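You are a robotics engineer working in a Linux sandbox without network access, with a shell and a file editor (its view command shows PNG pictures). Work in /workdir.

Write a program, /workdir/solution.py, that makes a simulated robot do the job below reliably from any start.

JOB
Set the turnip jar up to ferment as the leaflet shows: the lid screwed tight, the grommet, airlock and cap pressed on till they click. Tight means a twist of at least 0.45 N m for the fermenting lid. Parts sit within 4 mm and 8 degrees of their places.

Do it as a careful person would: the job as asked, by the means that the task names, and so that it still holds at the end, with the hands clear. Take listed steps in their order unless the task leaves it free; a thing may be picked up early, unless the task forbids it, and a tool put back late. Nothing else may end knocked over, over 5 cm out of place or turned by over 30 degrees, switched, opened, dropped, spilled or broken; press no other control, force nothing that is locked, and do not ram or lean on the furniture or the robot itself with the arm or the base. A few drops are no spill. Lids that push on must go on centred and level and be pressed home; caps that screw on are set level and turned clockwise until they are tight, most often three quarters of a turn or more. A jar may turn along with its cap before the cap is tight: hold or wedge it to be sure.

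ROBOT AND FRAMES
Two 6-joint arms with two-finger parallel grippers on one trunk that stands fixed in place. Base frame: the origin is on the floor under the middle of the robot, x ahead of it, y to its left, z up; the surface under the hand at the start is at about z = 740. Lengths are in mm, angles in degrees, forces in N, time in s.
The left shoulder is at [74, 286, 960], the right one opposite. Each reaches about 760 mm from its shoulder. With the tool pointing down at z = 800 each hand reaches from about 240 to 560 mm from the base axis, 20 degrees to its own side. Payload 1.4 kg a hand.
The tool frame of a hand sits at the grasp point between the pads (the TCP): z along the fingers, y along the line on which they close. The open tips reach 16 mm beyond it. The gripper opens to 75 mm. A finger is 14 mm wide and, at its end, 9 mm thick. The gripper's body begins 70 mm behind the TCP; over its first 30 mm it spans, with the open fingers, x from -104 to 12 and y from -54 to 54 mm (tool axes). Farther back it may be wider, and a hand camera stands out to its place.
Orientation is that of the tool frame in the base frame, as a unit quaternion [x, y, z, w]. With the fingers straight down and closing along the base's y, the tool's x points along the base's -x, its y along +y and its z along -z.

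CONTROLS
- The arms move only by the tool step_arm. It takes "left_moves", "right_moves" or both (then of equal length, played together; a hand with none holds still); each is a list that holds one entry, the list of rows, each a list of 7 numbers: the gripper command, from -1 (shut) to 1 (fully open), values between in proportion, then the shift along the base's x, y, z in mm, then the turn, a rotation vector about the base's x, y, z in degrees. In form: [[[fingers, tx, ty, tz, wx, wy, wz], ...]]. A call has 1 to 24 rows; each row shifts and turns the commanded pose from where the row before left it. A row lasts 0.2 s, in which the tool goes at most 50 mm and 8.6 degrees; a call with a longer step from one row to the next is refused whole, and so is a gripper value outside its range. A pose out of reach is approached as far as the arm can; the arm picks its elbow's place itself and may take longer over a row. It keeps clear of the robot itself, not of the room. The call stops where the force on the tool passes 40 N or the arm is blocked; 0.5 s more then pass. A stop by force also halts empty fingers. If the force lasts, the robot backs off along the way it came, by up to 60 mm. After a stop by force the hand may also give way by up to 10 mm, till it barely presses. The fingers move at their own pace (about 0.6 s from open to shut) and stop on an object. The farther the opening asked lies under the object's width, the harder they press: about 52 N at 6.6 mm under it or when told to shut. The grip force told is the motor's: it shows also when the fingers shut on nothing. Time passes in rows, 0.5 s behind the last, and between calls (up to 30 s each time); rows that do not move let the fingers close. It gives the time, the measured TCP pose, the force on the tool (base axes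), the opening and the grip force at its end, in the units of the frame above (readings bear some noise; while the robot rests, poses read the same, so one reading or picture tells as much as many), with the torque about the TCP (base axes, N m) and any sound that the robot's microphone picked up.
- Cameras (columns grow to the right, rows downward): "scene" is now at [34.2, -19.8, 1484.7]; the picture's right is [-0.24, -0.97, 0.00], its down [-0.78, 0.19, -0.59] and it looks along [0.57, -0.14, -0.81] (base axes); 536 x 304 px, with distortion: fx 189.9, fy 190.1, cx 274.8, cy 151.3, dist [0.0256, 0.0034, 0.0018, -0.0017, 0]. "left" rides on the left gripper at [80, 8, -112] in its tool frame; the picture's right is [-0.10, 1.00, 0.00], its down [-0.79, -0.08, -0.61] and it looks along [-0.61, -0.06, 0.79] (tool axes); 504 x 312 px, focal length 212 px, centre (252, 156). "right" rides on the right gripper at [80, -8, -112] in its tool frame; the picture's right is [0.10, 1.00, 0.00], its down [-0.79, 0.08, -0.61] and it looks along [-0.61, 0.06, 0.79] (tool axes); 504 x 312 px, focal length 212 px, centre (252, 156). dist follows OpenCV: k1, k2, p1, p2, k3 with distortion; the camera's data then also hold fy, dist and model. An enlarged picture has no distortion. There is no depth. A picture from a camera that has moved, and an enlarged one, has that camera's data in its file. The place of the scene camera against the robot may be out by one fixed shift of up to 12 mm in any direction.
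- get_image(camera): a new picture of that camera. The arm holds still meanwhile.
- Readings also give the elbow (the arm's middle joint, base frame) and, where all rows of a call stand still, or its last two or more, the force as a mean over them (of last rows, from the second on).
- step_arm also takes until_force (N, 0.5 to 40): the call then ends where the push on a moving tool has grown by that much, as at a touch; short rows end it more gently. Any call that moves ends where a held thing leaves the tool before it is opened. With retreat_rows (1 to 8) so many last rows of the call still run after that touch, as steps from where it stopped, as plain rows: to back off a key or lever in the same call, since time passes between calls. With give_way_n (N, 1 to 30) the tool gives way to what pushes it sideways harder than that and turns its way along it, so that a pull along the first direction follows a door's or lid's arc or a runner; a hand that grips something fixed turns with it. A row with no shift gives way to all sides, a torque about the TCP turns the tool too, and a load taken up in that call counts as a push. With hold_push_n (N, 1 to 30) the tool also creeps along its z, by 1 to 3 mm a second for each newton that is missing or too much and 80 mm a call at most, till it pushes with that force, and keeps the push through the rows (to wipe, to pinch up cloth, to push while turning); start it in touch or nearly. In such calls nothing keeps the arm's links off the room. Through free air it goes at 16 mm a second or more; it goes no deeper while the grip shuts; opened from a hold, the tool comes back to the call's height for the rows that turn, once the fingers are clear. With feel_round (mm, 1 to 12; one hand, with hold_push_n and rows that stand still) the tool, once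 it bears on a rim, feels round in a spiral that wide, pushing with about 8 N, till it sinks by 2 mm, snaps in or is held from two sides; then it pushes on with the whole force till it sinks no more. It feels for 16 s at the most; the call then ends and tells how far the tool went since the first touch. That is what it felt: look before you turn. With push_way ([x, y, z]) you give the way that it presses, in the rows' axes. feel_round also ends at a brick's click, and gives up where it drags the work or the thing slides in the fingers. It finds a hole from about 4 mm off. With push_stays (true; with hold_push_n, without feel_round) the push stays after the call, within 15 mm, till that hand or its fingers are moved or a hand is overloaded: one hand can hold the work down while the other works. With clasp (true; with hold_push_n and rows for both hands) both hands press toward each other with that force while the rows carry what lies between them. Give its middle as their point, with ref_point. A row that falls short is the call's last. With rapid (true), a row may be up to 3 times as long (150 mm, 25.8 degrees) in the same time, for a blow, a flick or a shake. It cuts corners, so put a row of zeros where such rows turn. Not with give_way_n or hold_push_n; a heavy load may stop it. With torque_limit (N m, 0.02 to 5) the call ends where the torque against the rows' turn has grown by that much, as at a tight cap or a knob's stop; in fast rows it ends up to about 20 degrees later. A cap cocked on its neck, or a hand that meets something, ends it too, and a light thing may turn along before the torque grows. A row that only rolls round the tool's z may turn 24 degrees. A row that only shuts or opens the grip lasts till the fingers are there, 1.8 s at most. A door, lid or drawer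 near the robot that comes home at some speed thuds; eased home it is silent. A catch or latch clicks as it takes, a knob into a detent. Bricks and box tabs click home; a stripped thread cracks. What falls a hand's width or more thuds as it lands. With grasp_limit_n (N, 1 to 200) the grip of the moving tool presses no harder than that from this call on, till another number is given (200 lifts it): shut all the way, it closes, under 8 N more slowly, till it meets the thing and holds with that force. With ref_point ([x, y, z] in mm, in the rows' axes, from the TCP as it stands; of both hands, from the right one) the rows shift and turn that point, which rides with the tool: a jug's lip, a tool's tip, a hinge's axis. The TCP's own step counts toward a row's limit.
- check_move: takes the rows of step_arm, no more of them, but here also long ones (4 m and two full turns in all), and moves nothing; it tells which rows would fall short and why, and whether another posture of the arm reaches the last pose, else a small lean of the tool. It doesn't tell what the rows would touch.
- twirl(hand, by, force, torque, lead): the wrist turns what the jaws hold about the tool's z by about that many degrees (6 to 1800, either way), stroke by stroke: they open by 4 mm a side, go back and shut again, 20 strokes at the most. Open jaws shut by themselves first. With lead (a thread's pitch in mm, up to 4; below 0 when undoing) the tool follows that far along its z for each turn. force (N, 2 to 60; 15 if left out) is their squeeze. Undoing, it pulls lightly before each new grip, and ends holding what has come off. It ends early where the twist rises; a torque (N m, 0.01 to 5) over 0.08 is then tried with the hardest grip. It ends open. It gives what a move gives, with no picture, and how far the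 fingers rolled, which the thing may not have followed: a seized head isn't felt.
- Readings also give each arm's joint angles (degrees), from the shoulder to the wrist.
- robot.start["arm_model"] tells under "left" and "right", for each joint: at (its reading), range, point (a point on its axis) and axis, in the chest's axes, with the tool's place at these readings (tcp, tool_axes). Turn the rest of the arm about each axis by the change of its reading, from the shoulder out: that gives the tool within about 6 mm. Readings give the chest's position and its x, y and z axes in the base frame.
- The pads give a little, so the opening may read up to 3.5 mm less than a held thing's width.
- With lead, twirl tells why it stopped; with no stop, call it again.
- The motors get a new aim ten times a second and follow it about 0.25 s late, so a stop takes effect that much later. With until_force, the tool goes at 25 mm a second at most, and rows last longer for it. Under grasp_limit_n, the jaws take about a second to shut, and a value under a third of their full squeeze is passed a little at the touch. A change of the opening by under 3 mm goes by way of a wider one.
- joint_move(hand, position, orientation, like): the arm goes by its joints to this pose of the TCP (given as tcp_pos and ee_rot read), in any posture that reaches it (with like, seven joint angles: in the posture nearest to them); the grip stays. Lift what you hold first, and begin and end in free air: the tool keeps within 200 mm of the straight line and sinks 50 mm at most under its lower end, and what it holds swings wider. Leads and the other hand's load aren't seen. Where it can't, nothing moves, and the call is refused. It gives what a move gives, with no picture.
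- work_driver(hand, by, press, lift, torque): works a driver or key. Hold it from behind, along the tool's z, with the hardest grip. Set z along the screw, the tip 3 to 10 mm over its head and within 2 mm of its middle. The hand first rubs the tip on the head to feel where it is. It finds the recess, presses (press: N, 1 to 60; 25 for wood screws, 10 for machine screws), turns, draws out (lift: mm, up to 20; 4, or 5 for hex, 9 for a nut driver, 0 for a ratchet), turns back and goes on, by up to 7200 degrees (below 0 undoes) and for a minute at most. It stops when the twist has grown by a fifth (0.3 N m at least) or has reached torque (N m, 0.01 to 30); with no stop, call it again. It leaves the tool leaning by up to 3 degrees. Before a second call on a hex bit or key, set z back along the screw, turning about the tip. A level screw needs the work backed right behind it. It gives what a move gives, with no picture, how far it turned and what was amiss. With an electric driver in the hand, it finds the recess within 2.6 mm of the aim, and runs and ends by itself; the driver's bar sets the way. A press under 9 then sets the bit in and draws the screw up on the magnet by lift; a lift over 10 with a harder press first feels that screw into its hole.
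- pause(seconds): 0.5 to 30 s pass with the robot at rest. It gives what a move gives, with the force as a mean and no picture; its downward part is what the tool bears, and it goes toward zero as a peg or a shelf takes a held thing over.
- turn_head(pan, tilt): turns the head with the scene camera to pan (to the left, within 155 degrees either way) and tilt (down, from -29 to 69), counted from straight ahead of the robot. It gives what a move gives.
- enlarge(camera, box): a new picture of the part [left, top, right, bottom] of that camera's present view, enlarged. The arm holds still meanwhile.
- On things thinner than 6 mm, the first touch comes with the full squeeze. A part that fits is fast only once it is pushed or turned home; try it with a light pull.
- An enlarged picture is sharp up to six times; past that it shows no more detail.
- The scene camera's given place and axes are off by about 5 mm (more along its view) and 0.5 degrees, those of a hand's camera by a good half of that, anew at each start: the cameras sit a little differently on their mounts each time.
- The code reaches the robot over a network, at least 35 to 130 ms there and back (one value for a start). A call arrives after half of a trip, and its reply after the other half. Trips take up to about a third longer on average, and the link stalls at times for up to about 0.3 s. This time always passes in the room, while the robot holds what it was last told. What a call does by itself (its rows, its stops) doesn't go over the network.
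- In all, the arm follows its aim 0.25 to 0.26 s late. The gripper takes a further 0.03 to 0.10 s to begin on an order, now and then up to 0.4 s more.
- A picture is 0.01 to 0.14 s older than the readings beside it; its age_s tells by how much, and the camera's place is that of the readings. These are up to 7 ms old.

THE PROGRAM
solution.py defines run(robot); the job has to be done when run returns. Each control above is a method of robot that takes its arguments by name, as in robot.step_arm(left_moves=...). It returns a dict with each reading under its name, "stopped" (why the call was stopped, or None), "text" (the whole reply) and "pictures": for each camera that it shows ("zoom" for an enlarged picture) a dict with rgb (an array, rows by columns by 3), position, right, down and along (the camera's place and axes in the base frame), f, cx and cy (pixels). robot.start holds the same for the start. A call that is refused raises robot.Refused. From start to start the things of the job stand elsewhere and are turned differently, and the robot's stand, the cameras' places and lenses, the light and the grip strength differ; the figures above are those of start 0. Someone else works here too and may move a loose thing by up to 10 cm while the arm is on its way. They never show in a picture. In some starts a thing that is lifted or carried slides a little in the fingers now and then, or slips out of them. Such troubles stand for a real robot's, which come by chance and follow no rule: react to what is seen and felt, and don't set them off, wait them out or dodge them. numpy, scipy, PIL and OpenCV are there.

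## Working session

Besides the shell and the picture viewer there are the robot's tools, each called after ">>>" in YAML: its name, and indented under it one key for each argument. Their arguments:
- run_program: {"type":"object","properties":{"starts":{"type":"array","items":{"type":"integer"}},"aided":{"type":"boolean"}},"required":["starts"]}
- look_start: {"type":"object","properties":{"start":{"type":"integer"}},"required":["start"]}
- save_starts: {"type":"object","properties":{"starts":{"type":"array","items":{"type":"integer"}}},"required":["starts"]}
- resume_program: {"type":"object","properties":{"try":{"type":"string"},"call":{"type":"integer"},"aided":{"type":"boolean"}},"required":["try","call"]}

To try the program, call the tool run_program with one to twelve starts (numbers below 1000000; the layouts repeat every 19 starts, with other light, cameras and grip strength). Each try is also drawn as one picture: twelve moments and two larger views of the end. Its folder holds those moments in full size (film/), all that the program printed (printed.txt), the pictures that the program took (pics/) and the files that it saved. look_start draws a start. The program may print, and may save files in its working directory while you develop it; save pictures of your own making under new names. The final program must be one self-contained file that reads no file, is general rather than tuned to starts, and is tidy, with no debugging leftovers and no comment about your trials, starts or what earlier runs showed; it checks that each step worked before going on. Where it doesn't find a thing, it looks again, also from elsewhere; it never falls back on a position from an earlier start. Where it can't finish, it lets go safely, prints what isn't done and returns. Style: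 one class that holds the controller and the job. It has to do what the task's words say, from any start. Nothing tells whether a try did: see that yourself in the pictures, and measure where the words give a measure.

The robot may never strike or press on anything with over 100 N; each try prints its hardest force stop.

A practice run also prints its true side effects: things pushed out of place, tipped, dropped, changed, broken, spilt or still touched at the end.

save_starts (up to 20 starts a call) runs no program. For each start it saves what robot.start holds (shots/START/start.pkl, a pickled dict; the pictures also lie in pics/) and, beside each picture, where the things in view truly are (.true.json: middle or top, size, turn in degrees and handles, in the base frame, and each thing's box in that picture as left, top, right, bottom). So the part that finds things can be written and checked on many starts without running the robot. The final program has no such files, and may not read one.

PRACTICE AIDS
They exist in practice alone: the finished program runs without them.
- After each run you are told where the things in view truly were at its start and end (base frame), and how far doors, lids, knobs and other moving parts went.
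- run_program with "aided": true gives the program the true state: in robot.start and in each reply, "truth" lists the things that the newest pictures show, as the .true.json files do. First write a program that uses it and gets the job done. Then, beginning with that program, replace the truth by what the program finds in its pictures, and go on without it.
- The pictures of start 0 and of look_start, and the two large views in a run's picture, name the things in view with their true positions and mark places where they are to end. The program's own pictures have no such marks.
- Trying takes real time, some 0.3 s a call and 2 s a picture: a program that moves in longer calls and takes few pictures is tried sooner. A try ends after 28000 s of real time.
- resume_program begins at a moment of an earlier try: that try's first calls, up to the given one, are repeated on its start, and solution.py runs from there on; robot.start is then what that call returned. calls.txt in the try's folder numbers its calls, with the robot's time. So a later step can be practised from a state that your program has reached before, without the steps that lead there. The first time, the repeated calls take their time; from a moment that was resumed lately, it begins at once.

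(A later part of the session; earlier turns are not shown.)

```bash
        """A picture, enlarged around these points if any, with its camera given in the frame that it rides on."""
        camera = self.cameras[name]
        if points is None:
            picture = dict(self.call('get_image', camera=name)['pictures'][name])
        else:
            base, size = self.base_of(name), camera.lens.size
            pixels = project(camera.lens, (points - base.at) @ base.axes).clip(0, size)
            half = size * np.clip((np.ptp(pixels, axis=0) / size).max(), 1 / 6, 1) / 2
            middle = np.clip((pixels.min(0) + pixels.max(0)) / 2, half, size - half)
            box = [float(x) for x in (*(middle - half), *(middle + half))]
            picture = dict(self.call('enlarge', camera=name, box=box)['pictures']['zoom'])
        if camera.home is None:
            camera.home = np.array(picture['position'], float)
        at, axes = self.reading(name) if name in SIDES else (camera.home, np.eye(3))
        picture['position'] = (picture['position'] - at) @ axes + camera.shift
        for key in ('right', 'down', 'along'):
            picture[key] = picture[key] @ axes
        if points is None:
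            camera.colour = table_colour_in(picture['rgb']) if camera.colour is None else camera.colour
            camera.lens = make_view(picture, camera.colour)
        return picture

    def look(self, name, points=None):
        """A view of the room, with the fingers masked."""
        view, base = make_view(self.snap(name, points), self.cameras[name].colour), self.base_of(name)
        if name in SIDES:
            hide_hand(view, self.now[name + '_finger_gap'])
        view.eye, view.axes = base.at + base.axes @ view.eye, view.axes @ base.axes.T
        return view

    def shows(self, name, points):
        """The share of these points that lie in a camera's field, clear of its fingers."""
        lens, base = self.cameras[name].lens, self.base_of(name)
        lens.hidden = np.zeros_like(lens.hidden)
        hide_hand(lens, self.now[name + '_finger_gap'])
        return in_sight(lens, project(lens, (points - base.at) @ base.axes)).mean()

    def others(self, but=None):
        """Names and poses of what may hide a thing."""
        found = [(thing.name, thing) for thing in self.things + self.fitted if thing is not but]
        if self.jar is not None and but is not self.jar:
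            found.append(stacked(['jar', 'turnips'], self.jar)[1])
        for hand, arm in self.arms.items():
            if arm.load and arm.load is not but:
                found.append((arm.load.name, self.load_pose(hand)))
        return found

    def new_thing(self, name, seen):
        """A thing at rest, with the height that its middle should have and the doubt about that."""
        tilt, height = min(rest_poses(name), key=lambda rest: abs(rest[0] - angle(seen.axis, UP)))
        rim = ring_points(name, seen, 5.0)
        under = self.ground(rim[rim[:, 2] < rim[:, 2].min() + 0.3 * height + 2])
        flat = np.ptp(under) < 1 and abs(tilt - angle(seen.axis, UP)) < 9
        thing = Data(name=name, at=seen.at, axis=seen.axis, height=under.mean() + height, doubt=0.7 if flat else 5.0,
                     upright=flat and tilt == 0, close=False)
        if name == 'jar':
            thing.height, thing.doubt, thing.upright = TABLE + height, 0.7, True
        return thing

    def note(self, name, view, seen, thing):
        """Keep a sighting, to tell the camera's error from."""
        base, far = self.base_of(name), norm(seen.at - view.eye)
        across = 0.5 + 0.0015 * far if name in SIDES else 1.5
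        along = far * (0.006 + 0.2 / SHAPES[thing.name].radius * far / 200 if name in SIDES else 0.2)
        lean = np.hypot(np.sqrt(np.trace(seen.spread[3:, 3:])), np.radians(0.6))
        self.sightings.append(Data(
            camera=name, joints=self.joints(name) if name in SIDES else np.zeros(6), thing=thing,
            at=(seen.at - base.at) @ base.axes, axis=seen.axis @ base.axes,
            weights=frame(seen.at - view.eye).T / np.array([[across], [across], [along]]),
            upright=(name in SIDES and thing.upright) / lean))

    def survey(self):
        """Look over the table with the scene camera, and bring the map of it up to date."""
        for hand in SIDES:
            self.park(hand)
        areas = [(x, y, 150, 200) for x in (560, 310) for y in (0, 370, -370)] + [(790, y, 130, 330) for y in (290, -290)]
        base, pictures = self.base_of('scene'), []
        for x, y, deep, wide in areas:
            picture = self.snap('scene', np.array([(x + a, y + b, TABLE) for a in (-deep, deep) for b in (-wide, wide)]))
            picture['position'] = base.at + picture['position']
            pictures.append(dict(picture, **{key: base.axes @ picture[key] for key in ('right', 'down', 'along')}))
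        top = top_view(pictures, self.cameras['scene'].colour)
        self.leaflet, self.edge = find_leaflet(top), table_edge(top)
        self.boards = [find_board(top, white) for white in (True, False)]
        self.rack = self.boards[0].at + self.boards[0].axes @ [55, -55, 0]
        allowed = allowed_ground(top, self.leaflet, self.edge)
        self.survey_jar(top, allowed)
        for name, at in stacked(['jar', 'turnips'], self.jar)[1:] + [(part.name, part) for part in self.fitted]:
            fill(top, allowed, ring_points(name, at, 2.0), 0.0)
        for name in PARTS:
            self.survey_parts(name, top, allowed)

    def survey_jar(self, top, allowed):
        spots = patches('turnips', top, allowed)
        if not spots:
            raise RuntimeError('the jar is not to be seen')
        seen = find_jar(top, pose(spots[0] + (SEATS['jar'] - SEATS['turnips']) * UP), 30.0)
        if self.jar is None or norm((seen.at - self.jar.at)[:2]) > 10:
            self.move_jar(seen)
            self.note('scene', top, seen, self.jar)
        heading, clear = find_handle(top, seen)
        if clear > 0.02 or self.handle is None:
            self.handle = heading

    def move_jar(self, seen):
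        for part in self.fitted:
            part.at = part.at + (seen.at - self.jar.at) * [1, 1, 0]
        self.jar = self.new_thing('jar', pose(seen.at))

    def survey_parts(self, name, top, allowed):
        """Find the loose parts of one kind. One that is not seen is taken to be hidden where it was."""
        known = [thing for thing in self.things if thing.name == name]
        wanted = ORDER[len(self.fitted):].count(name)
        still = []
        for thing in known:
            seen = fit(name, thing, [top], self.others(thing), 4.0, 5.0, 5.0)
            if seen.evidence > 0.1 and norm(seen.at - thing.at) < 8:
                still.append(thing)
        if len(still) < wanted:
            for seen in find_part(name, top, allowed, self.ground, [stacked(['jar', 'turnips'], self.jar)[1]]):
                if len(still) < wanted and all(norm(seen.at - thing.at) > 20 for thing in still):
                    still.append(self.new_thing(name, seen))
                    self.note('scene', top, seen, still[-1])
        still += [thing for thing in known if all(norm(thing.at - other.at) > 20 for other in still)]
        self.things = [thing for thing in self.things if thing.name != name] + still[:wanted]

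    def calibrate(self, hand):
        """Learn the arm's friction, where its camera sits, and how far it is from its readings."""
        side, camera, arm = SIDES[hand], self.cameras[hand], self.arms[hand]
        bands = []
        for k, (at, heading, tilt) in enumerate((((400, 320, 980), 0, 15), ((450, 170, 1010), -35, 40))):
            posture = inverse(hand, np.array(at) * [1, side, 1], tool(side * heading, tilt))
            self.travel(hand, posture)
            if k == 0:
                self.find_mount(hand)
            rests = []
            for way in (1, -1):
                self.play(hand, posture + np.outer([1.5, 3, 3.5, 2.7, 1.8, 0.9, 0], way * SHAKE))
                rests.append(self.joints(hand))
            bands.append((rests[0] - rests[1]) * SHAKE / 2 / self.friction(hand, posture))
            self.sight_things(hand, 45.0 if k == 0 else 15.0)
        arm.friction = FRICTION * np.clip((sum(bands) + 1) / 3, 0.7, 1.4)

    def find_mount(self, hand):
        camera, views, gaps = self.cameras[hand], [], []
        self.snap(hand)
        for gap in (0, 75):
            self.open(hand, gap)
            here = self.tool(hand)
            corners = np.array([(0, y, z) for y in (-55, 55) for z in (25, -40)])
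            views.append(make_view(self.snap(hand, here.at + corners @ here.axes.T), camera.colour))
            gaps.append(self.now[hand + '_finger_gap'])
        shift, agreeing = camera_shift(views, gaps)
        if agreeing > 50:
            camera.shift = camera.shift + shift
        self.snap(hand)

    def sight_things(self, hand, reach):
        """Look at the things that are in view, the plainest first, and adjust the cameras by each."""
        plain = ['gasket', 'follower', 'cap', 'weight', 'jar', 'lid', 'cup', 'grommet', 'bell']
        for thing in sorted(self.things + [self.jar], key=lambda thing: plain.index(thing.name)):
            rings = ring_points(thing.name, thing)
            if norm(thing.at - self.tool(hand).at) > 450 or self.shows(hand, rings) < 0.85:
                continue
            view = self.look(hand, np.vstack([rings + way for way in (reach + 8) * np.vstack([np.eye(3), -np.eye(3)])]))
            if thing is self.jar:
                seen = find_jar(view, thing, reach, 0.15 * reach, 30.0)
            else:
                guess = search(thing.name, thing, view, reach + 5)[0]
                seen = fit(thing.name, guess, [view], self.others(thing), 0.1 * reach + 4, 12.0, 30.0)
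            if seen.score > 0.5 and seen.seen > 0.6:
                self.note(hand, view, seen, thing)
                adjust(self.cameras, self.sightings)
                reach = max(0.6 * reach, 12.0)

    def inspect(self, hand, thing, anew=True):
        """A close look at a loose part. Returns it as it truly lies, or nothing if it is not there."""
        name, others = thing.name, self.others(thing)
        view = self.look(hand, ring_points(name, thing, 14.0 if anew else 6.0) + [[[0, 0, -10]], [[0, 0, 10]]][0])
        guesses = [search(name, thing, view, 20.0)[0] if anew else thing]
        if anew:
            guesses += resting_guesses(name, view.eye, guesses[0].at, float(self.ground(thing.at)))
        seen = best_fit(name, guesses, view, others, 5.0 if anew else 3.0, 6.0)
        seen = fit(name, seen, [view], others, 1.5, 10.0, 10.0)
        if seen.score < 0.45 or seen.seen < 0.3:
            return None
        if norm(seen.at - thing.at) > 8 or angle(seen.axis, thing.axis) > 25:
            moved = self.new_thing(name, seen)
            self.things[[other is thing for other in self.things].index(True)] = moved
            thing = moved
        if anew:
            self.note(hand, view, seen, thing)
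            adjust(self.cameras, self.sightings)
            base, last = self.base_of(hand), self.sightings[-1]
            seen = pose(base.at + base.axes @ last.at, base.axes @ last.axis)
        thing.at, thing.axis, thing.close = seen.at, seen.axis, True
        if thing.doubt < 1 and abs(thing.at[2] - thing.height) < 4:
            sight = thing.at - view.eye
            thing.at = thing.at + 0.6 * sight * (thing.height - thing.at[2]) / min(sight[2], -60)
        if thing.upright and angle(thing.axis, UP) < 4:
            thing.axis = UP
        return thing

    def load_pose(self, hand):
        here, load = self.tool(hand), self.arms[hand].load
        return pose(here.at + here.axes @ load.at, here.axes @ load.axis)

    def check_load(self, hand):
        """See how the part now sits in the fingers."""
        load, here, guess = self.arms[hand].load, self.tool(hand), self.load_pose(hand)
        if self.now[hand + '_finger_gap'] < PARTS[load.name].width - 6:
            raise RuntimeError(f'the {load.name} has slipped out')
        view = self.look(hand, ring_points(load.name, guess, 7.0))
        play = here.axes @ np.diag(np.square([4.0, 1.0, 4.0])) @ here.axes.T
        seen = fit(load.name, guess, [view], (), 3.0, 8.0, play)
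        if seen.score < 0.55:
            pad = here.at + here.axes @ PAD
            for pivot in (turn(degrees * here.axes[:, 1]) for degrees in (0, -15, 15, -35, 35)):
                start = search(load.name, pose(pad + pivot @ (guess.at - pad), pivot @ guess.axis), view, 10.0)[0]
                seen = max(seen, fit(load.name, start, [view], (), 4.0, 10.0, play), key=lambda found: found.evidence)
        if seen.score < 0.4:
            raise RuntimeError(f'the {load.name} is not to be seen in the fingers')
        load.at, load.axis = (seen.at - here.at) @ here.axes, seen.axis @ here.axes

    # ------------------------------------------------------------ planning grips

    def grips(self, name, at, but=None, fitting=False):
        """Cost of each way to hold a part at a pose (by hand, hold and tilt), and the best heading for it."""
        part, ways = PARTS[name], holds(name)
        costs = np.full((2, len(ways), len(TILTS), len(HEADINGS)), np.inf)
        tilts, headings = np.meshgrid(TILTS, HEADINGS, indexing='ij')
        for (h, hand), (k, hold) in itertools.product(enumerate(SIDES), enumerate(ways)):
            if fitting and hold[0] != ways[0][0]:
                continue
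            error = self.cameras[hand].error
            place, axes = grip_on(at, hold, headings, tilts)
            usable = (axes[..., 2, 2] < (0.05 if fitting else -0.25)) & (abs(axes[..., 2, 1]) < 0.4)
            place, axes = place[usable], axes[usable]
            if not len(place):
                continue
            rise = part.meet + 14 - part.stop if fitting else rise_over(name, at, hold) + 8
            postures = inverse(hand, place, axes, error)
            cost = (strain(postures) + strain(inverse(hand, place + rise * UP, axes, error))) / 2
            cost += 8 * axes[:, 2, 1] ** 2
            reached = np.isfinite(cost)
            if reached.any():
                room = clearances(forward(hand, postures[reached], error), hand_balls(min(part.width + 16, 75)),
                                  self.obstacles(hand, but))
                room = room[:, 16:].min(1) if fitting else np.minimum(3 * room[:, :4].min(1) + 14, room[:, 4:].min(1))
                cost[reached] += np.where(room > 2, 3 * ramp(room, 18, 2) ** 2, np.inf)
            costs[h, k][usable] = cost
        if fitting:
            costs += (((TILTS - 30) / 25) ** 2).clip(0, 4)[:, None]
        return Data(cost=costs.min(-1), heading=HEADINGS[costs.argmin(-1)], all=costs)

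    def free_spots(self, name, but):
        """Some flat, open places at which a part can be put down."""
        radius = max(SHAPES[name].radius, SHAPES[name].height / 2)
        grid = np.array([(x, y, 0) for x in np.arange(self.edge + radius + 22, 600, 12.0) for y in range(-420, 421, 12)])
        around = self.ground(grid[:, None] + [(radius + 16) * level(heading) for heading in range(0, 360, 30)])
        grid[:, 2] = around.max(1)
        room = distance_to(self.obstacles('left', but)[3:], grid + 10 * UP * 0 + 0.0)
        raised = [each for each in self.obstacles('left', but) if len(each.half) == 2 or each.half[0] < 100]
        room = distance_to(raised, grid + 10 * UP) - radius
        good = (np.ptp(around, axis=1) < 1) & (room > 18)
        grid, room = grid[good], room[good]
        wishes = [(self.edge + 50, 0), (self.edge + 50, 170), (self.edge + 50, -170), (420, 290), (420, -290), (460, 0)]
        best = {int(np.argmin(np.linalg.norm(grid[:, :2] - wish, axis=1) + 3 * np.maximum(60 - room, 0))) for wish in wishes}
        return [grid[k] for k in sorted(best)]

    def stopovers(self, thing):
        """Ways to put a part down so as to grip it anew: the pose to let go in, and the costs of both grips."""
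        name, found = thing.name, []
        for spot in self.free_spots(name, thing):
            for tilt, height in rest_poses(name):
                for heading in range(0, 360, 45) if 0 < tilt < 180 else [0]:
                    rest = pose(spot + height * UP, about(2, heading) @ about(1, tilt) @ UP)
                    again = self.grips(name, rest, thing)
                    risk = 6.0 if name == 'cup' and tilt == 0 else 0.0 if tilt == 0 else 1.0
                    found.append(Data(at=rest, put=again, again=again, risk=risk))
                    for way in range(0, 360, 90) if tilt == 0 and PARTS[name].lean else ():
                        leaning = pose(spot, about(2, way) @ about(1, PARTS[name].lean) @ UP)
                        leaning.at[2] += spot[2] - ring_points(name, leaning)[:, 2].min()
                        found.append(Data(at=leaning, put=self.grips(name, leaning, thing), again=again, risk=2.0))
        return found

    def plan(self, thing, near=None):
        """How to grip a part, and whether to take it to the jar or first to a stopover."""
        name = thing.name
        seat = self.seat(name)
        seat.at = seat.at + PARTS[name].stop * UP
        here, there = self.grips(name, thing, thing), self.grips(name, seat, thing, fitting=True)
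        if near:
            h, axes = list(SIDES).index(near), self.tool(near).axes
            agree = (frame(thing.axis) @ tool(*np.meshgrid(HEADINGS, TILTS)) * axes).sum((-1, -2))
            here.all[h] += np.minimum(2 * (3 - agree), 1.0) - 1.5
            here.cost, here.heading = here.all.min(-1), HEADINGS[here.all.argmin(-1)]
        onward, stopovers = [there.cost], []
        if (here.cost + there.cost).min() > 6.5:
            stopovers = self.stopovers(thing)
            for _ in range(3):
                least = np.min(onward, axis=0)
                onward = [there.cost] + [5 + stop.risk + stop.put.cost + (stop.again.cost + least).min()
                                         for stop in stopovers]
        total = here.cost + np.array(onward)
        if not np.isfinite(total.min()):
            raise RuntimeError(f'no way to bring the {name} to the jar')
        goal, *grip = np.unravel_index(total.argmin(), total.shape)
        grip, stop = tuple(grip), stopovers[goal - 1] if goal else Data(at=seat, put=there)
        hold, tilt = holds(name)[grip[1]], TILTS[grip[2]]
        return Data(hand=list(SIDES)[grip[0]], hold=hold, tilt=tilt, stopover=stop.at if goal else None, cost=total.min(),
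                    axes=grip_on(thing, hold, here.heading[grip], tilt)[1],
                    axes_there=grip_on(stop.at, hold, stop.put.heading[grip], tilt)[1])

    # ------------------------------------------------------------ fetching a part

    def fetch(self, name):
        """Pick up a part of this kind. Returns the plan by which it is held."""
        thing, near = self.locate(name), None
        for _ in range(4):
            plan = self.plan(thing, near)
            hand, rise = plan.hand, rise_over(name, thing, plan.hold)
            at = thing.at + plan.hold[0] * thing.axis + plan.hold[1] * plan.axes[:, 1] - plan.axes @ PAD
            if hand == near and norm(self.tool(hand).at - at) < rise + 75:
                break
            if near not in (None, hand):
                self.park(near)
            self.open(hand, 75)
            ways = np.array([(rise + up) * UP - back * plan.axes[:, 2] for back, up in ((45, 5), (25, 20), (0, 8))])
            postures = inverse(hand, at + ways, plan.axes, self.cameras[hand].error)
            postures = postures[np.isfinite(strain(postures))]
            self.travel(hand, postures[np.argmax(np.minimum(self.room(hand, postures), 12))])
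            seen, near = self.inspect(hand, thing), hand
            if seen is None:
                self.things = [other for other in self.things if other is not thing]
                raise RuntimeError(f'the {name} is not where it was seen')
            thing = seen
        else:
            raise RuntimeError(f'no settled view of the {name}')
        self.pick(thing, plan)
        return plan

    def locate(self, name):
        found = [thing for thing in self.things if thing.name == name]
        if not found:
            raise RuntimeError(f'the {name} is not to be seen')
        return min(found, key=lambda thing: self.plan(thing).cost) if len(found) > 1 else found[0]

    def pick(self, thing, plan):
        name, hand, part = thing.name, plan.hand, PARTS[thing.name]
        axes, rise = plan.axes, rise_over(thing.name, thing, plan.hold)
        grip = lambda: thing.at + plan.hold[0] * thing.axis + plan.hold[1] * axes[:, 1] - axes @ PAD
        self.open(hand, part.width + 18)
        self.travel(hand, self.solve(hand, grip() + (rise + 6) * UP, axes))
        self.ease(hand, grip() + rise * UP, axes, 1.6)
        before = pose(thing.at, thing.axis)
        if self.inspect(hand, thing, anew=False) is not thing:
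            raise RuntimeError(f'the {name} has moved')
        axes = turn(swing(before.axis, thing.axis)) @ axes
        self.ease(hand, grip() + 5 * UP, axes)
        self.ease(hand, grip(), axes, 2.0, free=False)
        here = self.tool(hand)
        self.things = [other for other in self.things if other is not thing]
        self.shut(hand, part.width)
        at = (thing.at - here.at) @ here.axes
        self.arms[hand].load = Data(name=name, at=np.array([at[0], -plan.hold[1], at[2]]), axis=thing.axis @ here.axes)
        self.shift(hand, 45 * UP, 0.4)
        self.check_load(hand)

    def holding(self, hand, goal, axes):
        """Place and axes, near these, of the tool that brings the part in its fingers to a pose."""
        load = self.arms[hand].load
        axes = turn(swing(axes @ load.axis, goal.axis)) @ axes
        return goal.at - axes @ load.at, axes

    def put_down(self, hand, goal, axes):
        load = self.arms[hand].load
        at, axes = self.holding(hand, goal, axes)
        self.travel(hand, self.solve(hand, at + 30 * UP, axes))
        self.check_load(hand)
        at, axes = self.holding(hand, goal, axes)
        self.ease(hand, at + 8 * UP, axes)
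        self.ease(hand, at - 1.5 * UP, axes, 2.0, free=False)
        thing = self.new_thing(load.name, self.load_pose(hand))
        self.open(hand, PARTS[load.name].width + 16)
        self.shift(hand, (rise_over(load.name, thing, (0, 0)) + 20) * UP, 0.3)
        self.things.append(thing)

    # ------------------------------------------------------------ fitting a part

    def seat(self, name):
        """The pose that a part has in its place."""
        if name == 'weight':
            follower = self.fitted[0]
            return pose(follower.at + (14 * len(self.fitted) - 27) * follower.axis, follower.axis)
        under = self.fitted[-1] if len(self.fitted) > 3 else self.jar
        under = self.fitted[6] if name == 'cap' else under
        return stacked([under.name, name], under)[1][1]

    def check_seat(self, hand, name):
        """Look at what the part goes on."""
        if name in ('follower', 'gasket'):
            view = self.look(hand, ring_points('jar', self.jar, 8.0))
            seen = fit('jar', self.jar, [view], self.others(self.jar), 3.0, 0.7, (3.0, 3.0, 1.5))
            if seen.score < 0.45:
                raise RuntimeError('the jar is not where it was seen')
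            self.jar.at = seen.at
            return
        under = self.fitted[{'weight': 0, 'lid': 3, 'grommet': 4, 'cup': 4}.get(name, 6)]
        view = self.look(hand, ring_points(under.name, under, 8.0))
        seen = fit(under.name, under, [view], self.others(under), 3.0, 1.5, (3.0, 3.0, 2.0))
        if seen.score < 0.4:
            raise RuntimeError(f'the {under.name} is not where it was seen')
        if name == 'cup':
            self.fitted[5].at, self.fitted[5].axis = stacked(['lid', 'grommet'], seen)[1][1].at, seen.axis
        under.at, under.axis = seen.at, seen.axis

    def bring_over(self, plan, name):
        """Hold the part just over its seat, lined up by the camera. Returns the tool's pose with the part home."""
        hand, part, axes = plan.hand, PARTS[name], plan.axes_there
        meet = part.meet - (14 * (len(self.fitted) - 1) if name == 'weight' else 0)
        at, axes = self.holding(hand, self.seat(name), axes)
        self.travel(hand, self.solve(hand, at + (meet + 24) * UP, axes))
        for height in (14, 8, 8, 8):
            self.ease(hand, at + (meet + height) * UP, axes, 2.0)
            self.check_load(hand)
            self.check_seat(hand, name)
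            at, axes = self.holding(hand, self.seat(name), axes)
            if height < 10 and norm((self.tool(hand).at - at)[:2]) < 1.5:
                return at, axes, meet
        raise RuntimeError(f'the {name} does not line up')

    def push(self, hand, at, axes, force, rows=4):
        """Press straight down with the tool at about this pose, and ease off again. Returns what the robot said."""
        posture = self.solve(hand, at, axes)
        more = lean_on(hand, posture, -force * UP)
        rising = int(force / 3) + 2
        shares = np.concatenate([np.arange(1, rising + 1) / rising, np.ones(rows), [0.7, 0.4, 0.15, 0]])
        return self.play(hand, self.tremble(hand, posture + np.outer(shares, more), 2, 1.1))

    def insert(self, plan, name):
        hand, part = plan.hand, PARTS[name]
        at, axes, meet = self.bring_over(plan, name)
        stop = part.stop - (part.meet - meet)
        self.ease(hand, at + (meet + 3) * UP, axes, 2.0, within=1.0)
        miss = self.ease(hand, at + stop * UP, axes, 2.5, free=False)
        print(name, 'lowered', miss.round(1))
        if not part.stop:
            for force in (3.0, 8.0, 14.0, 20.0, 28.0) if part.press or name == 'lid' else (3.0,):
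                said = self.push(hand, at, axes, force)
                print(name, force, (self.tool(hand).at - at).round(1), [l for l in said.splitlines() if 'sound' in l.lower() or 'click' in l.lower()])
                if 'click' in said or name == 'lid':
                    break
        seen = self.load_pose(hand) if not part.stop else self.seat(name)
        self.open(hand, part.width + (7 if name == 'weight' else 14))
        self.fitted.append(Data(name=name, at=seen.at, axis=UP))
        self.shift(hand, (meet - stop + 25) * UP, 0.3)

    def work(self):
        self.call('turn_head', pan=0, tilt=60)
        for hand in SIDES:
            self.park(hand)
        self.snap('scene')
        self.survey()
        for hand in SIDES:
            self.calibrate(hand)
            self.park(hand)
        while len(self.fitted) < len(ORDER):
            name = ORDER[len(self.fitted)]
            self.survey()
            plan = self.fetch(name)
            if plan.stopover:
                self.put_down(plan.hand, plan.stopover, plan.axes_there)
            else:
                self.insert(plan, name)


def run(robot):
    Fermenter(robot).work()
E
python - <<'E'
s=open('/workdir/src/32_survey.py').read()
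a=s.index("def patches("); b=s.index("def best_fit")
s=s[:a]+'''def patches(name, view, allowed):
    """Places of the patches that have a part's colour and about its size, the likeliest first."""
    body, found = SHAPES[name], []
    mask = np.uint8(cv2.GaussianBlur(alike(view, name) * allowed, (0, 0), 1.0) > 0.5)
    for outline in cv2.findContours(mask, cv2.RETR_EXTERNAL, cv2.CHAIN_APPROX_SIMPLE)[0]:
        hull = cv2.moments(cv2.convexHull(outline))
        if hull['m00'] > 12:
            spot = on_plane(view, np.array([hull['m10'], hull['m01']]) / hull['m00'], TABLE + body.height / 2 + 4)
            share = hull['m00'] * pixel_size(view, spot) ** 2 / body.radius / (1.6 * body.radius + 1.3 * body.height)
            if 0.1 < share < 4:
                found.append((abs(np.log(share / 1.2)), *spot))
    return [np.array(patch[1:]) for patch in sorted(found)]


'''+s[b:]
s=s.replace('''    distance = abs((view.eye[2] - TABLE) / min(view.axes[2, 2], -0.5))
    height = SHAPES[name].height / 2
    spots = [on_plane(view, pixel, TABLE + height + 4) for pixel in patches(name, view, allowed, distance)[:4]]
''','''    height = SHAPES[name].height / 2
    spots = patches(name, view, allowed)[:4]
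''').replace("resting_guesses(name, view.eye, spot, ground(spot))","resting_guesses(name, view.eye, spot, float(ground(spot)))")
open('/workdir/src/32_survey.py','w').write(s)
E
cat > src/95_dev.py <<'E'


# ================================================================ DEV HARNESS (not in final)
import pickle, time, traceback, zlib
np.set_printoptions(precision=1, suppress=True, linewidth=200)
LOG = []
DEV = Data(bot=None, truth={}, view=None, n=0, t0=time.process_time())
def short(t): return t['name'].split()[0] if 'board' in t['name'] else t['name'].split()[-1]
def true_of(name, at):
    c = [t for t in (DEV.bot.now.get('truth') or []) if short(t) == name]
    if not c: return None
    t = min(c, key=lambda t: norm(at - t['centre']))
    return Data(at=np.array(t['centre']) + (21.5 * level(t['yaw']) if name == 'jar' else 0), tilt=t['tilt'], yaw=t['yaw'])
def say(*a): print(f"[{DEV.n} {DEV.bot.now.get('time_s', 0):.0f}s]", *a)
def versus(name, at):
    t = true_of(name, at.at)
    return f'{at.at} T{angle(at.axis, UP):.1f}' + (f' err {at.at - t.at} trueT{t.tilt}' if t else '')
def wrap_method(name, after):
    old = getattr(Fermenter, name)
    def new(self, *a, **k):
        r = old(self, *a, **k); after(self, r, *a, **k); return r
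    setattr(Fermenter, name, new)
def a_call(self, r, control, **k):
    DEV.n += 1; LOG.append((control, k, r))
    if r.get('stopped'): say('STOPPED', r['stopped'])
    for key in r:
        if 'sound' in key or 'heard' in key: say('SOUND', r[key])
wrap_method('call', a_call)
_fit = fit
def fit(names, start, views, *a, **k):
    r = _fit(names, start, views, *a, **k); DEV.last = (names, r, views[0]); return r
def sc(): return 'sc%.2f seen%.2f' % (DEV.last[1].score, DEV.last[1].seen)
wrap_method('survey', lambda s, r: say('survey', [t.name[:3] for t in s.things], 'jar', s.jar.at, s.handle, 'cpu%.0f' % (time.process_time() - DEV.t0)))
wrap_method('calibrate', lambda s, r, h: say('calib', h, s.cameras[h].error, s.cameras[h].shift, s.arms[h].friction * 10, 'scene', s.cameras['scene'].error[6:], len(s.sightings)))
wrap_method('inspect', lambda s, r, h, t, **k: say('inspect', t.name, sc(), versus(t.name, r) if r else None))
wrap_method('check_load', lambda s, r, h: say('load', sc(), 'gap', s.now[h + '_finger_gap'], s.arms[h].load.at, 'phi%.1f' % heading_of(-s.arms[h].load.axis[[2, 0]]), versus(s.arms[h].load.name, s.load_pose(h))))
wrap_method('check_seat', lambda s, r, h, n: say('seat', sc(), DEV.last[0], versus(DEV.last[0] if isinstance(DEV.last[0], str) else DEV.last[0][0], DEV.last[1])))
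wrap_method('plan', lambda s, r, t, *a: say('plan', t.name, r.hand, r.tilt, 'hd%.0f->%.0f' % (heading_of(-r.axes[:, 0] + r.axes[:, 2]), heading_of(-r.axes_there[:, 0] + r.axes_there[:, 2])), 'cost%.1f' % r.cost, (r.stopover.at, r.stopover.axis) if r.stopover else ''))
def run(robot):
    DEV.bot = Fermenter(robot)
    try:
        DEV.bot.work()
    except Exception:
        print(traceback.format_exc()[-900:])
    finally:
        if not getattr(robot, 'replay', False): pickle.dump((robot.start, LOG), open('log.pkl', 'wb'))
E
cat > build.sh <<'E'
#!/bin/bash
cd /workdir; cat src/[0-8]*.py > solution.py
[ "$1" = final ] || cat src/95_dev.py >> solution.py
python -c "import ast;ast.parse(open('solution.py').read())"; wc -l solution.py
E
chmod +x build.sh; ./build.sh; df -h /workdir | tail -1
```

```text
1613 solution.py
/dev/vda        252G  2.1G   80G   3% /
```

>>> run_program:
  starts: [6]
  aided: true

```text
start 6: the program ran to its end; ended at 196 s after 124 calls; force stops 1, the hardest at 55 N; side effects: pj jar is still touched; picture: runs/010_start6/film.png
truly, at the start (base frame, mm): turnip jar middle [407.0, 32.0, 815.0], turned -81.0 degrees; pickle follower middle [366.0, 247.0, 772.0], turned -155.0 degrees; stoneware weight middle [507.0, 360.0, 755.0], turned -103.0 degrees; stoneware weight middle [309.0, 343.0, 747.0], turned 90.0 degrees; jar gasket middle [548.0, 224.0, 761.0], turned -88.0 degrees; airlock bell middle [319.0, -250.0, 757.0], turned 129.0 degrees; fermenting lid middle [567.0, -146.0, 766.0], turned -5.0 degrees; lid grommet middle [381.0, -104.0, 758.0], turned -91.0 degrees; airlock cup middle [607.0, -283.0, 782.0], turned -83.0 degrees; airlock cap middle [448.0, -335.0, 752.0], turned -151.0 degrees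; white fermenting board middle [491.0, 277.0, 748.0], turned -88.0 degrees; grey fermenting board middle [482.0, -197.0, 754.0], turned -87.0 degrees
truly, at the end (base frame, mm): turnip jar middle [270.0, 377.0, 829.0], turned -65.0 degrees; pickle follower middle [278.0, 360.0, 876.0], turned -169.0 degrees; stoneware weight middle [279.0, 360.0, 863.0], turned -138.0 degrees; stoneware weight middle [308.0, 344.0, 747.0], turned 85.0 degrees; jar gasket middle [548.0, 224.0, 761.0], turned -88.0 degrees; airlock bell middle [319.0, -250.0, 757.0], turned 129.0 degrees; fermenting lid middle [567.0, -146.0, 766.0], turned -5.0 degrees; lid grommet middle [381.0, -104.0, 758.0], turned -91.0 degrees; airlock cup middle [607.0, -283.0, 782.0], turned -83.0 degrees; airlock cap middle [448.0, -335.0, 752.0], turned -151.0 degrees; white fermenting board middle [491.0, 277.0, 748.0], turned -88.0 degrees; grey fermenting board middle [482.0, -197.0, 754.0], turned -87.0 degrees
0.3 err [-1.5 -4.9  3.1] trueT2
[74 104s] seat sc0.78 seen0.38 jar [409.2   5.5 816.8] T0.2 err [-1.2 -5.2  1.8] trueT0
follower lowered [0.9 0.5 2.4]
follower 3.0 [-0.1  0.7  2.4] []
[89 126s] survey ['wei', 'wei', 'gas', 'lid', 'gro', 'cup', 'bel', 'cap'] jar [409.2   5.5 816.8] 97.0 cpu29
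[89 126s] plan weight left 25.0 hd10->-40 cost0.6 
[89 126s] plan weight left 20.0 hd-40->-40 cost1.0 
[89 126s] plan weight left 25.0 hd10->-40 cost0.6 
[92 136s] inspect weight sc0.75 seen1.00 [504.3 356.2 754.3] T0.0 err [-2.7 -3.8 -0.7] trueT0
[92 136s] plan weight left 25.0 hd10->-40 cost-0.9 
[96 143s] inspect weight sc0.60 seen0.83 [503.9 355.7 754.8] T0.0 err [-3.1 -4.3 -0.2] trueT0
[101 154s] load sc0.60 seen0.83 gap 52.8 [ 3.7 -0.5 11. ] phi24.8 [494.  353.6 779.1] T2.2 err [-2.  -3.4  1.1] trueT3
[104 162s] load sc0.62 seen0.83 gap 52.8 [ 3.7 -0.1 11.5] phi24.3 [410.1   9.8 908.4] T0.5 err [ 0.1 -6.2  1.4] trueT2
[105 162s] seat sc0.92 seen0.80 follower [411.    8.4 866.3] T1.1 err [-2.  -3.6  4.3] trueT0
[107 166s] load sc0.63 seen0.83 gap 52.8 [ 3.8 -0.5 10.9] phi24.4 [411.1   6.4 905.6] T1.1 err [-0.9 -6.6  2.6] trueT0
[108 166s] seat sc0.92 seen0.81 follower [410.4   7.6 866.8] T1.3 err [-2.6 -4.4  4.8] trueT0
weight lowered [-0.9 -1.2 -1.4]
[122 183s] survey ['wei', 'gas', 'lid', 'gro', 'cup', 'bel', 'cap'] jar [352.2 463.3 813.6] 60.0 cpu36
[122 183s] plan weight left 15.0 hd-30->29 cost1.0 
[124 196s] STOPPED stopped in row 11 (left hand): the force on the tool passed its limit at 55 N (the readings are from after the stop); the commanded pose is now the measured one
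ine 1420, in fetch
    self.travel(hand, postures[np.argmax(np.minimum(self.room(hand, postures), 12))])
    ~~~~~~~~~~~^^^^^^^^^^^^^^^^^^^^^^^^^^^^^^^^^^^^^^^^^^^^^^^^^^^^^^^^^^^^^^^^^^^^^^
  File "solution.py", line 1076, in travel
    self.sweep(hand, route[1:], 0.8 if self.arms[hand].load else 1.1)
    ~~~~~~~~~~^^^^^^^^^^^^^^^^^^^^^^^^^^^^^^^^^^^^^^^^^^^^^^^^^^^^^^^
  File "solution.py", line 945, in sweep
    self.play(hand, np.array([np.interp(times, marks, joint) for joint in corners.T]).T)
    ~~~~~~~~~^^^^^^^^^^^^^^^^^^^^^^^^^^^^^^^^^^^^^^^^^^^^^^^^^^^^^^^^^^^^^^^^^^^^^^^^^^^
  File "solution.py", line 930, in play
    raise RuntimeError(f"the {hand} arm stopped: {reply['stopped']}")
RuntimeError: the left arm stopped: stopped in row 11 (left hand): the force on the tool passed its limit at 55 N (the readings are from after the stop); the commanded pose is now the measured one
```

```bash
cd /workdir && ls src && wc -l src/* && cat runs/010_start6/printed.txt
```

```text
10_geom.py
20_shapes.py
30_vision.py
32_survey.py
40_arm.py
50_job.py
95_dev.py
base_dev.py
kin_dev.py
   72 src/10_geom.py
  121 src/20_shapes.py
  253 src/30_vision.py
  202 src/32_survey.py
  223 src/40_arm.py
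  696 src/50_job.py
   46 src/95_dev.py
   31 src/base_dev.py
   44 src/kin_dev.py
 1688 total
[12 6s] survey ['fol', 'wei', 'wei', 'gas', 'lid', 'gro', 'cup', 'bel', 'cap'] jar [405.5  18.2 825.2] 97.0 cpu16
[28 39s] calib left [-0.2  0.3  0.4  4.7 -0.8  1.4 18.9 -5.5 -1.   0.1  0.1 -0. ] [-3.  -0.1  1.6] [ 4.9 15.5 11.9 10.7  8.9  9.4] scene [ 0.6 -7.8 -2.7 -0.5  0.1 -0.3] 13
[44 59s] calib right [-0.4 -0.2 -0.1 -1.1  0.6  2.4 -3.1 -0.2  1.8  0.  -0.   0.1] [ 0.8 -0.5 -0.2] [ 4.5 14.6 12.5 11.4  9.6  8.4] scene [ 3.9 -5.4 -8.7 -0.3  0.1  0. ] 16
[53 62s] survey ['fol', 'wei', 'wei', 'gas', 'lid', 'gro', 'cup', 'bel', 'cap'] jar [408.1   9.1 815. ] 97.0 cpu23
[53 62s] plan follower left 30.0 hd-10->-40 cost0.0 
[55 70s] inspect follower sc0.93 seen0.93 [361.7 242.9 773.5] T1.3 err [-4.3 -4.1  1.5] trueT0
[55 70s] plan follower left 30.0 hd-10->-40 cost-1.5 
[59 78s] inspect follower sc0.92 seen0.91 [360.3 242.7 774.3] T1.2 err [-5.7 -4.3  2.3] trueT0
[64 90s] load sc0.89 seen0.84 gap 10.3 [ 6.9 -0.  19.1] phi29.7 [354.7 243.7 810.6] T0.5 err [-5.3 -4.3  2.6] trueT1
[67 98s] load sc0.93 seen0.84 gap 10.3 [ 6.8  0.  19.3] phi29.5 [408.    9.8 924.6] T0.1 err [-3.  -6.2  2.6] trueT2
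[68 98s] seat sc0.75 seen0.39 jar [408.1   4.1 816.3] T0.2 err [-2.3 -6.6  1.3] trueT0
[70 101s] load sc0.93 seen0.84 gap 10.3 [ 7.1 -0.1 19. ] phi29.5 [408.2   2.6 920.5] T0.2 err [-1.8 -5.4  2.5] trueT2
[71 101s] seat sc0.76 seen0.39 jar [409.    5.5 816.5] T0.2 err [-1.4 -5.3  1.5] trueT0
[73 104s] load sc0.91 seen0.84 gap 10.3 [ 6.8 -0.2 18.9] phi29.6 [409.5   5.1 922.1] T0.3 err [-1.5 -4.9  3.1] trueT2
[74 104s] seat sc0.78 seen0.38 jar [409.2   5.5 816.8] T0.2 err [-1.2 -5.2  1.8] trueT0
follower lowered [0.9 0.5 2.4]
follower 3.0 [-0.1  0.7  2.4] []
[89 126s] survey ['wei', 'wei', 'gas', 'lid', 'gro', 'cup', 'bel', 'cap'] jar [409.2   5.5 816.8] 97.0 cpu29
[89 126s] plan weight left 25.0 hd10->-40 cost0.6 
[89 126s] plan weight left 20.0 hd-40->-40 cost1.0 
[89 126s] plan weight left 25.0 hd10->-40 cost0.6 
[92 136s] inspect weight sc0.75 seen1.00 [504.3 356.2 754.3] T0.0 err [-2.7 -3.8 -0.7] trueT0
[92 136s] plan weight left 25.0 hd10->-40 cost-0.9 
[96 143s] inspect weight sc0.60 seen0.83 [503.9 355.7 754.8] T0.0 err [-3.1 -4.3 -0.2] trueT0
[101 154s] load sc0.60 seen0.83 gap 52.8 [ 3.7 -0.5 11. ] phi24.8 [494.  353.6 779.1] T2.2 err [-2.  -3.4  1.1] trueT3
[104 162s] load sc0.62 seen0.83 gap 52.8 [ 3.7 -0.1 11.5] phi24.3 [410.1   9.8 908.4] T0.5 err [ 0.1 -6.2  1.4] trueT2
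[105 162s] seat sc0.92 seen0.80 follower [411.    8.4 866.3] T1.1 err [-2.  -3.6  4.3] trueT0
[107 166s] load sc0.63 seen0.83 gap 52.8 [ 3.8 -0.5 10.9] phi24.4 [411.1   6.4 905.6] T1.1 err [-0.9 -6.6  2.6] trueT0
[108 166s] seat sc0.92 seen0.81 follower [410.4   7.6 866.8] T1.3 err [-2.6 -4.4  4.8] trueT0
weight lowered [-0.9 -1.2 -1.4]
[122 183s] survey ['wei', 'gas', 'lid', 'gro', 'cup', 'bel', 'cap'] jar [352.2 463.3 813.6] 60.0 cpu36
[122 183s] plan weight left 15.0 hd-30->29 cost1.0 
[124 196s] STOPPED stopped in row 11 (left hand): the force on the tool passed its limit at 55 N (the readings are from after the stop); the commanded pose is now the measured one
ine 1420, in fetch
    self.travel(hand, postures[np.argmax(np.minimum(self.room(hand, postures), 12))])
    ~~~~~~~~~~~^^^^^^^^^^^^^^^^^^^^^^^^^^^^^^^^^^^^^^^^^^^^^^^^^^^^^^^^^^^^^^^^^^^^^^
  File "solution.py", line 1076, in travel
    self.sweep(hand, route[1:], 0.8 if self.arms[hand].load else 1.1)
    ~~~~~~~~~~^^^^^^^^^^^^^^^^^^^^^^^^^^^^^^^^^^^^^^^^^^^^^^^^^^^^^^^
  File "solution.py", line 945, in sweep
    self.play(hand, np.array([np.interp(times, marks, joint) for joint in corners.T]).T)
    ~~~~~~~~~^^^^^^^^^^^^^^^^^^^^^^^^^^^^^^^^^^^^^^^^^^^^^^^^^^^^^^^^^^^^^^^^^^^^^^^^^^^
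  File "solution.py", line 930, in play
    raise RuntimeError(f"the {hand} arm stopped: {reply['stopped']}")
RuntimeError: the left arm stopped: stopped in row 11 (left hand): the force on the tool passed its limit at 55 N (the readings are from after the stop); the commanded pose is now the measured one
```

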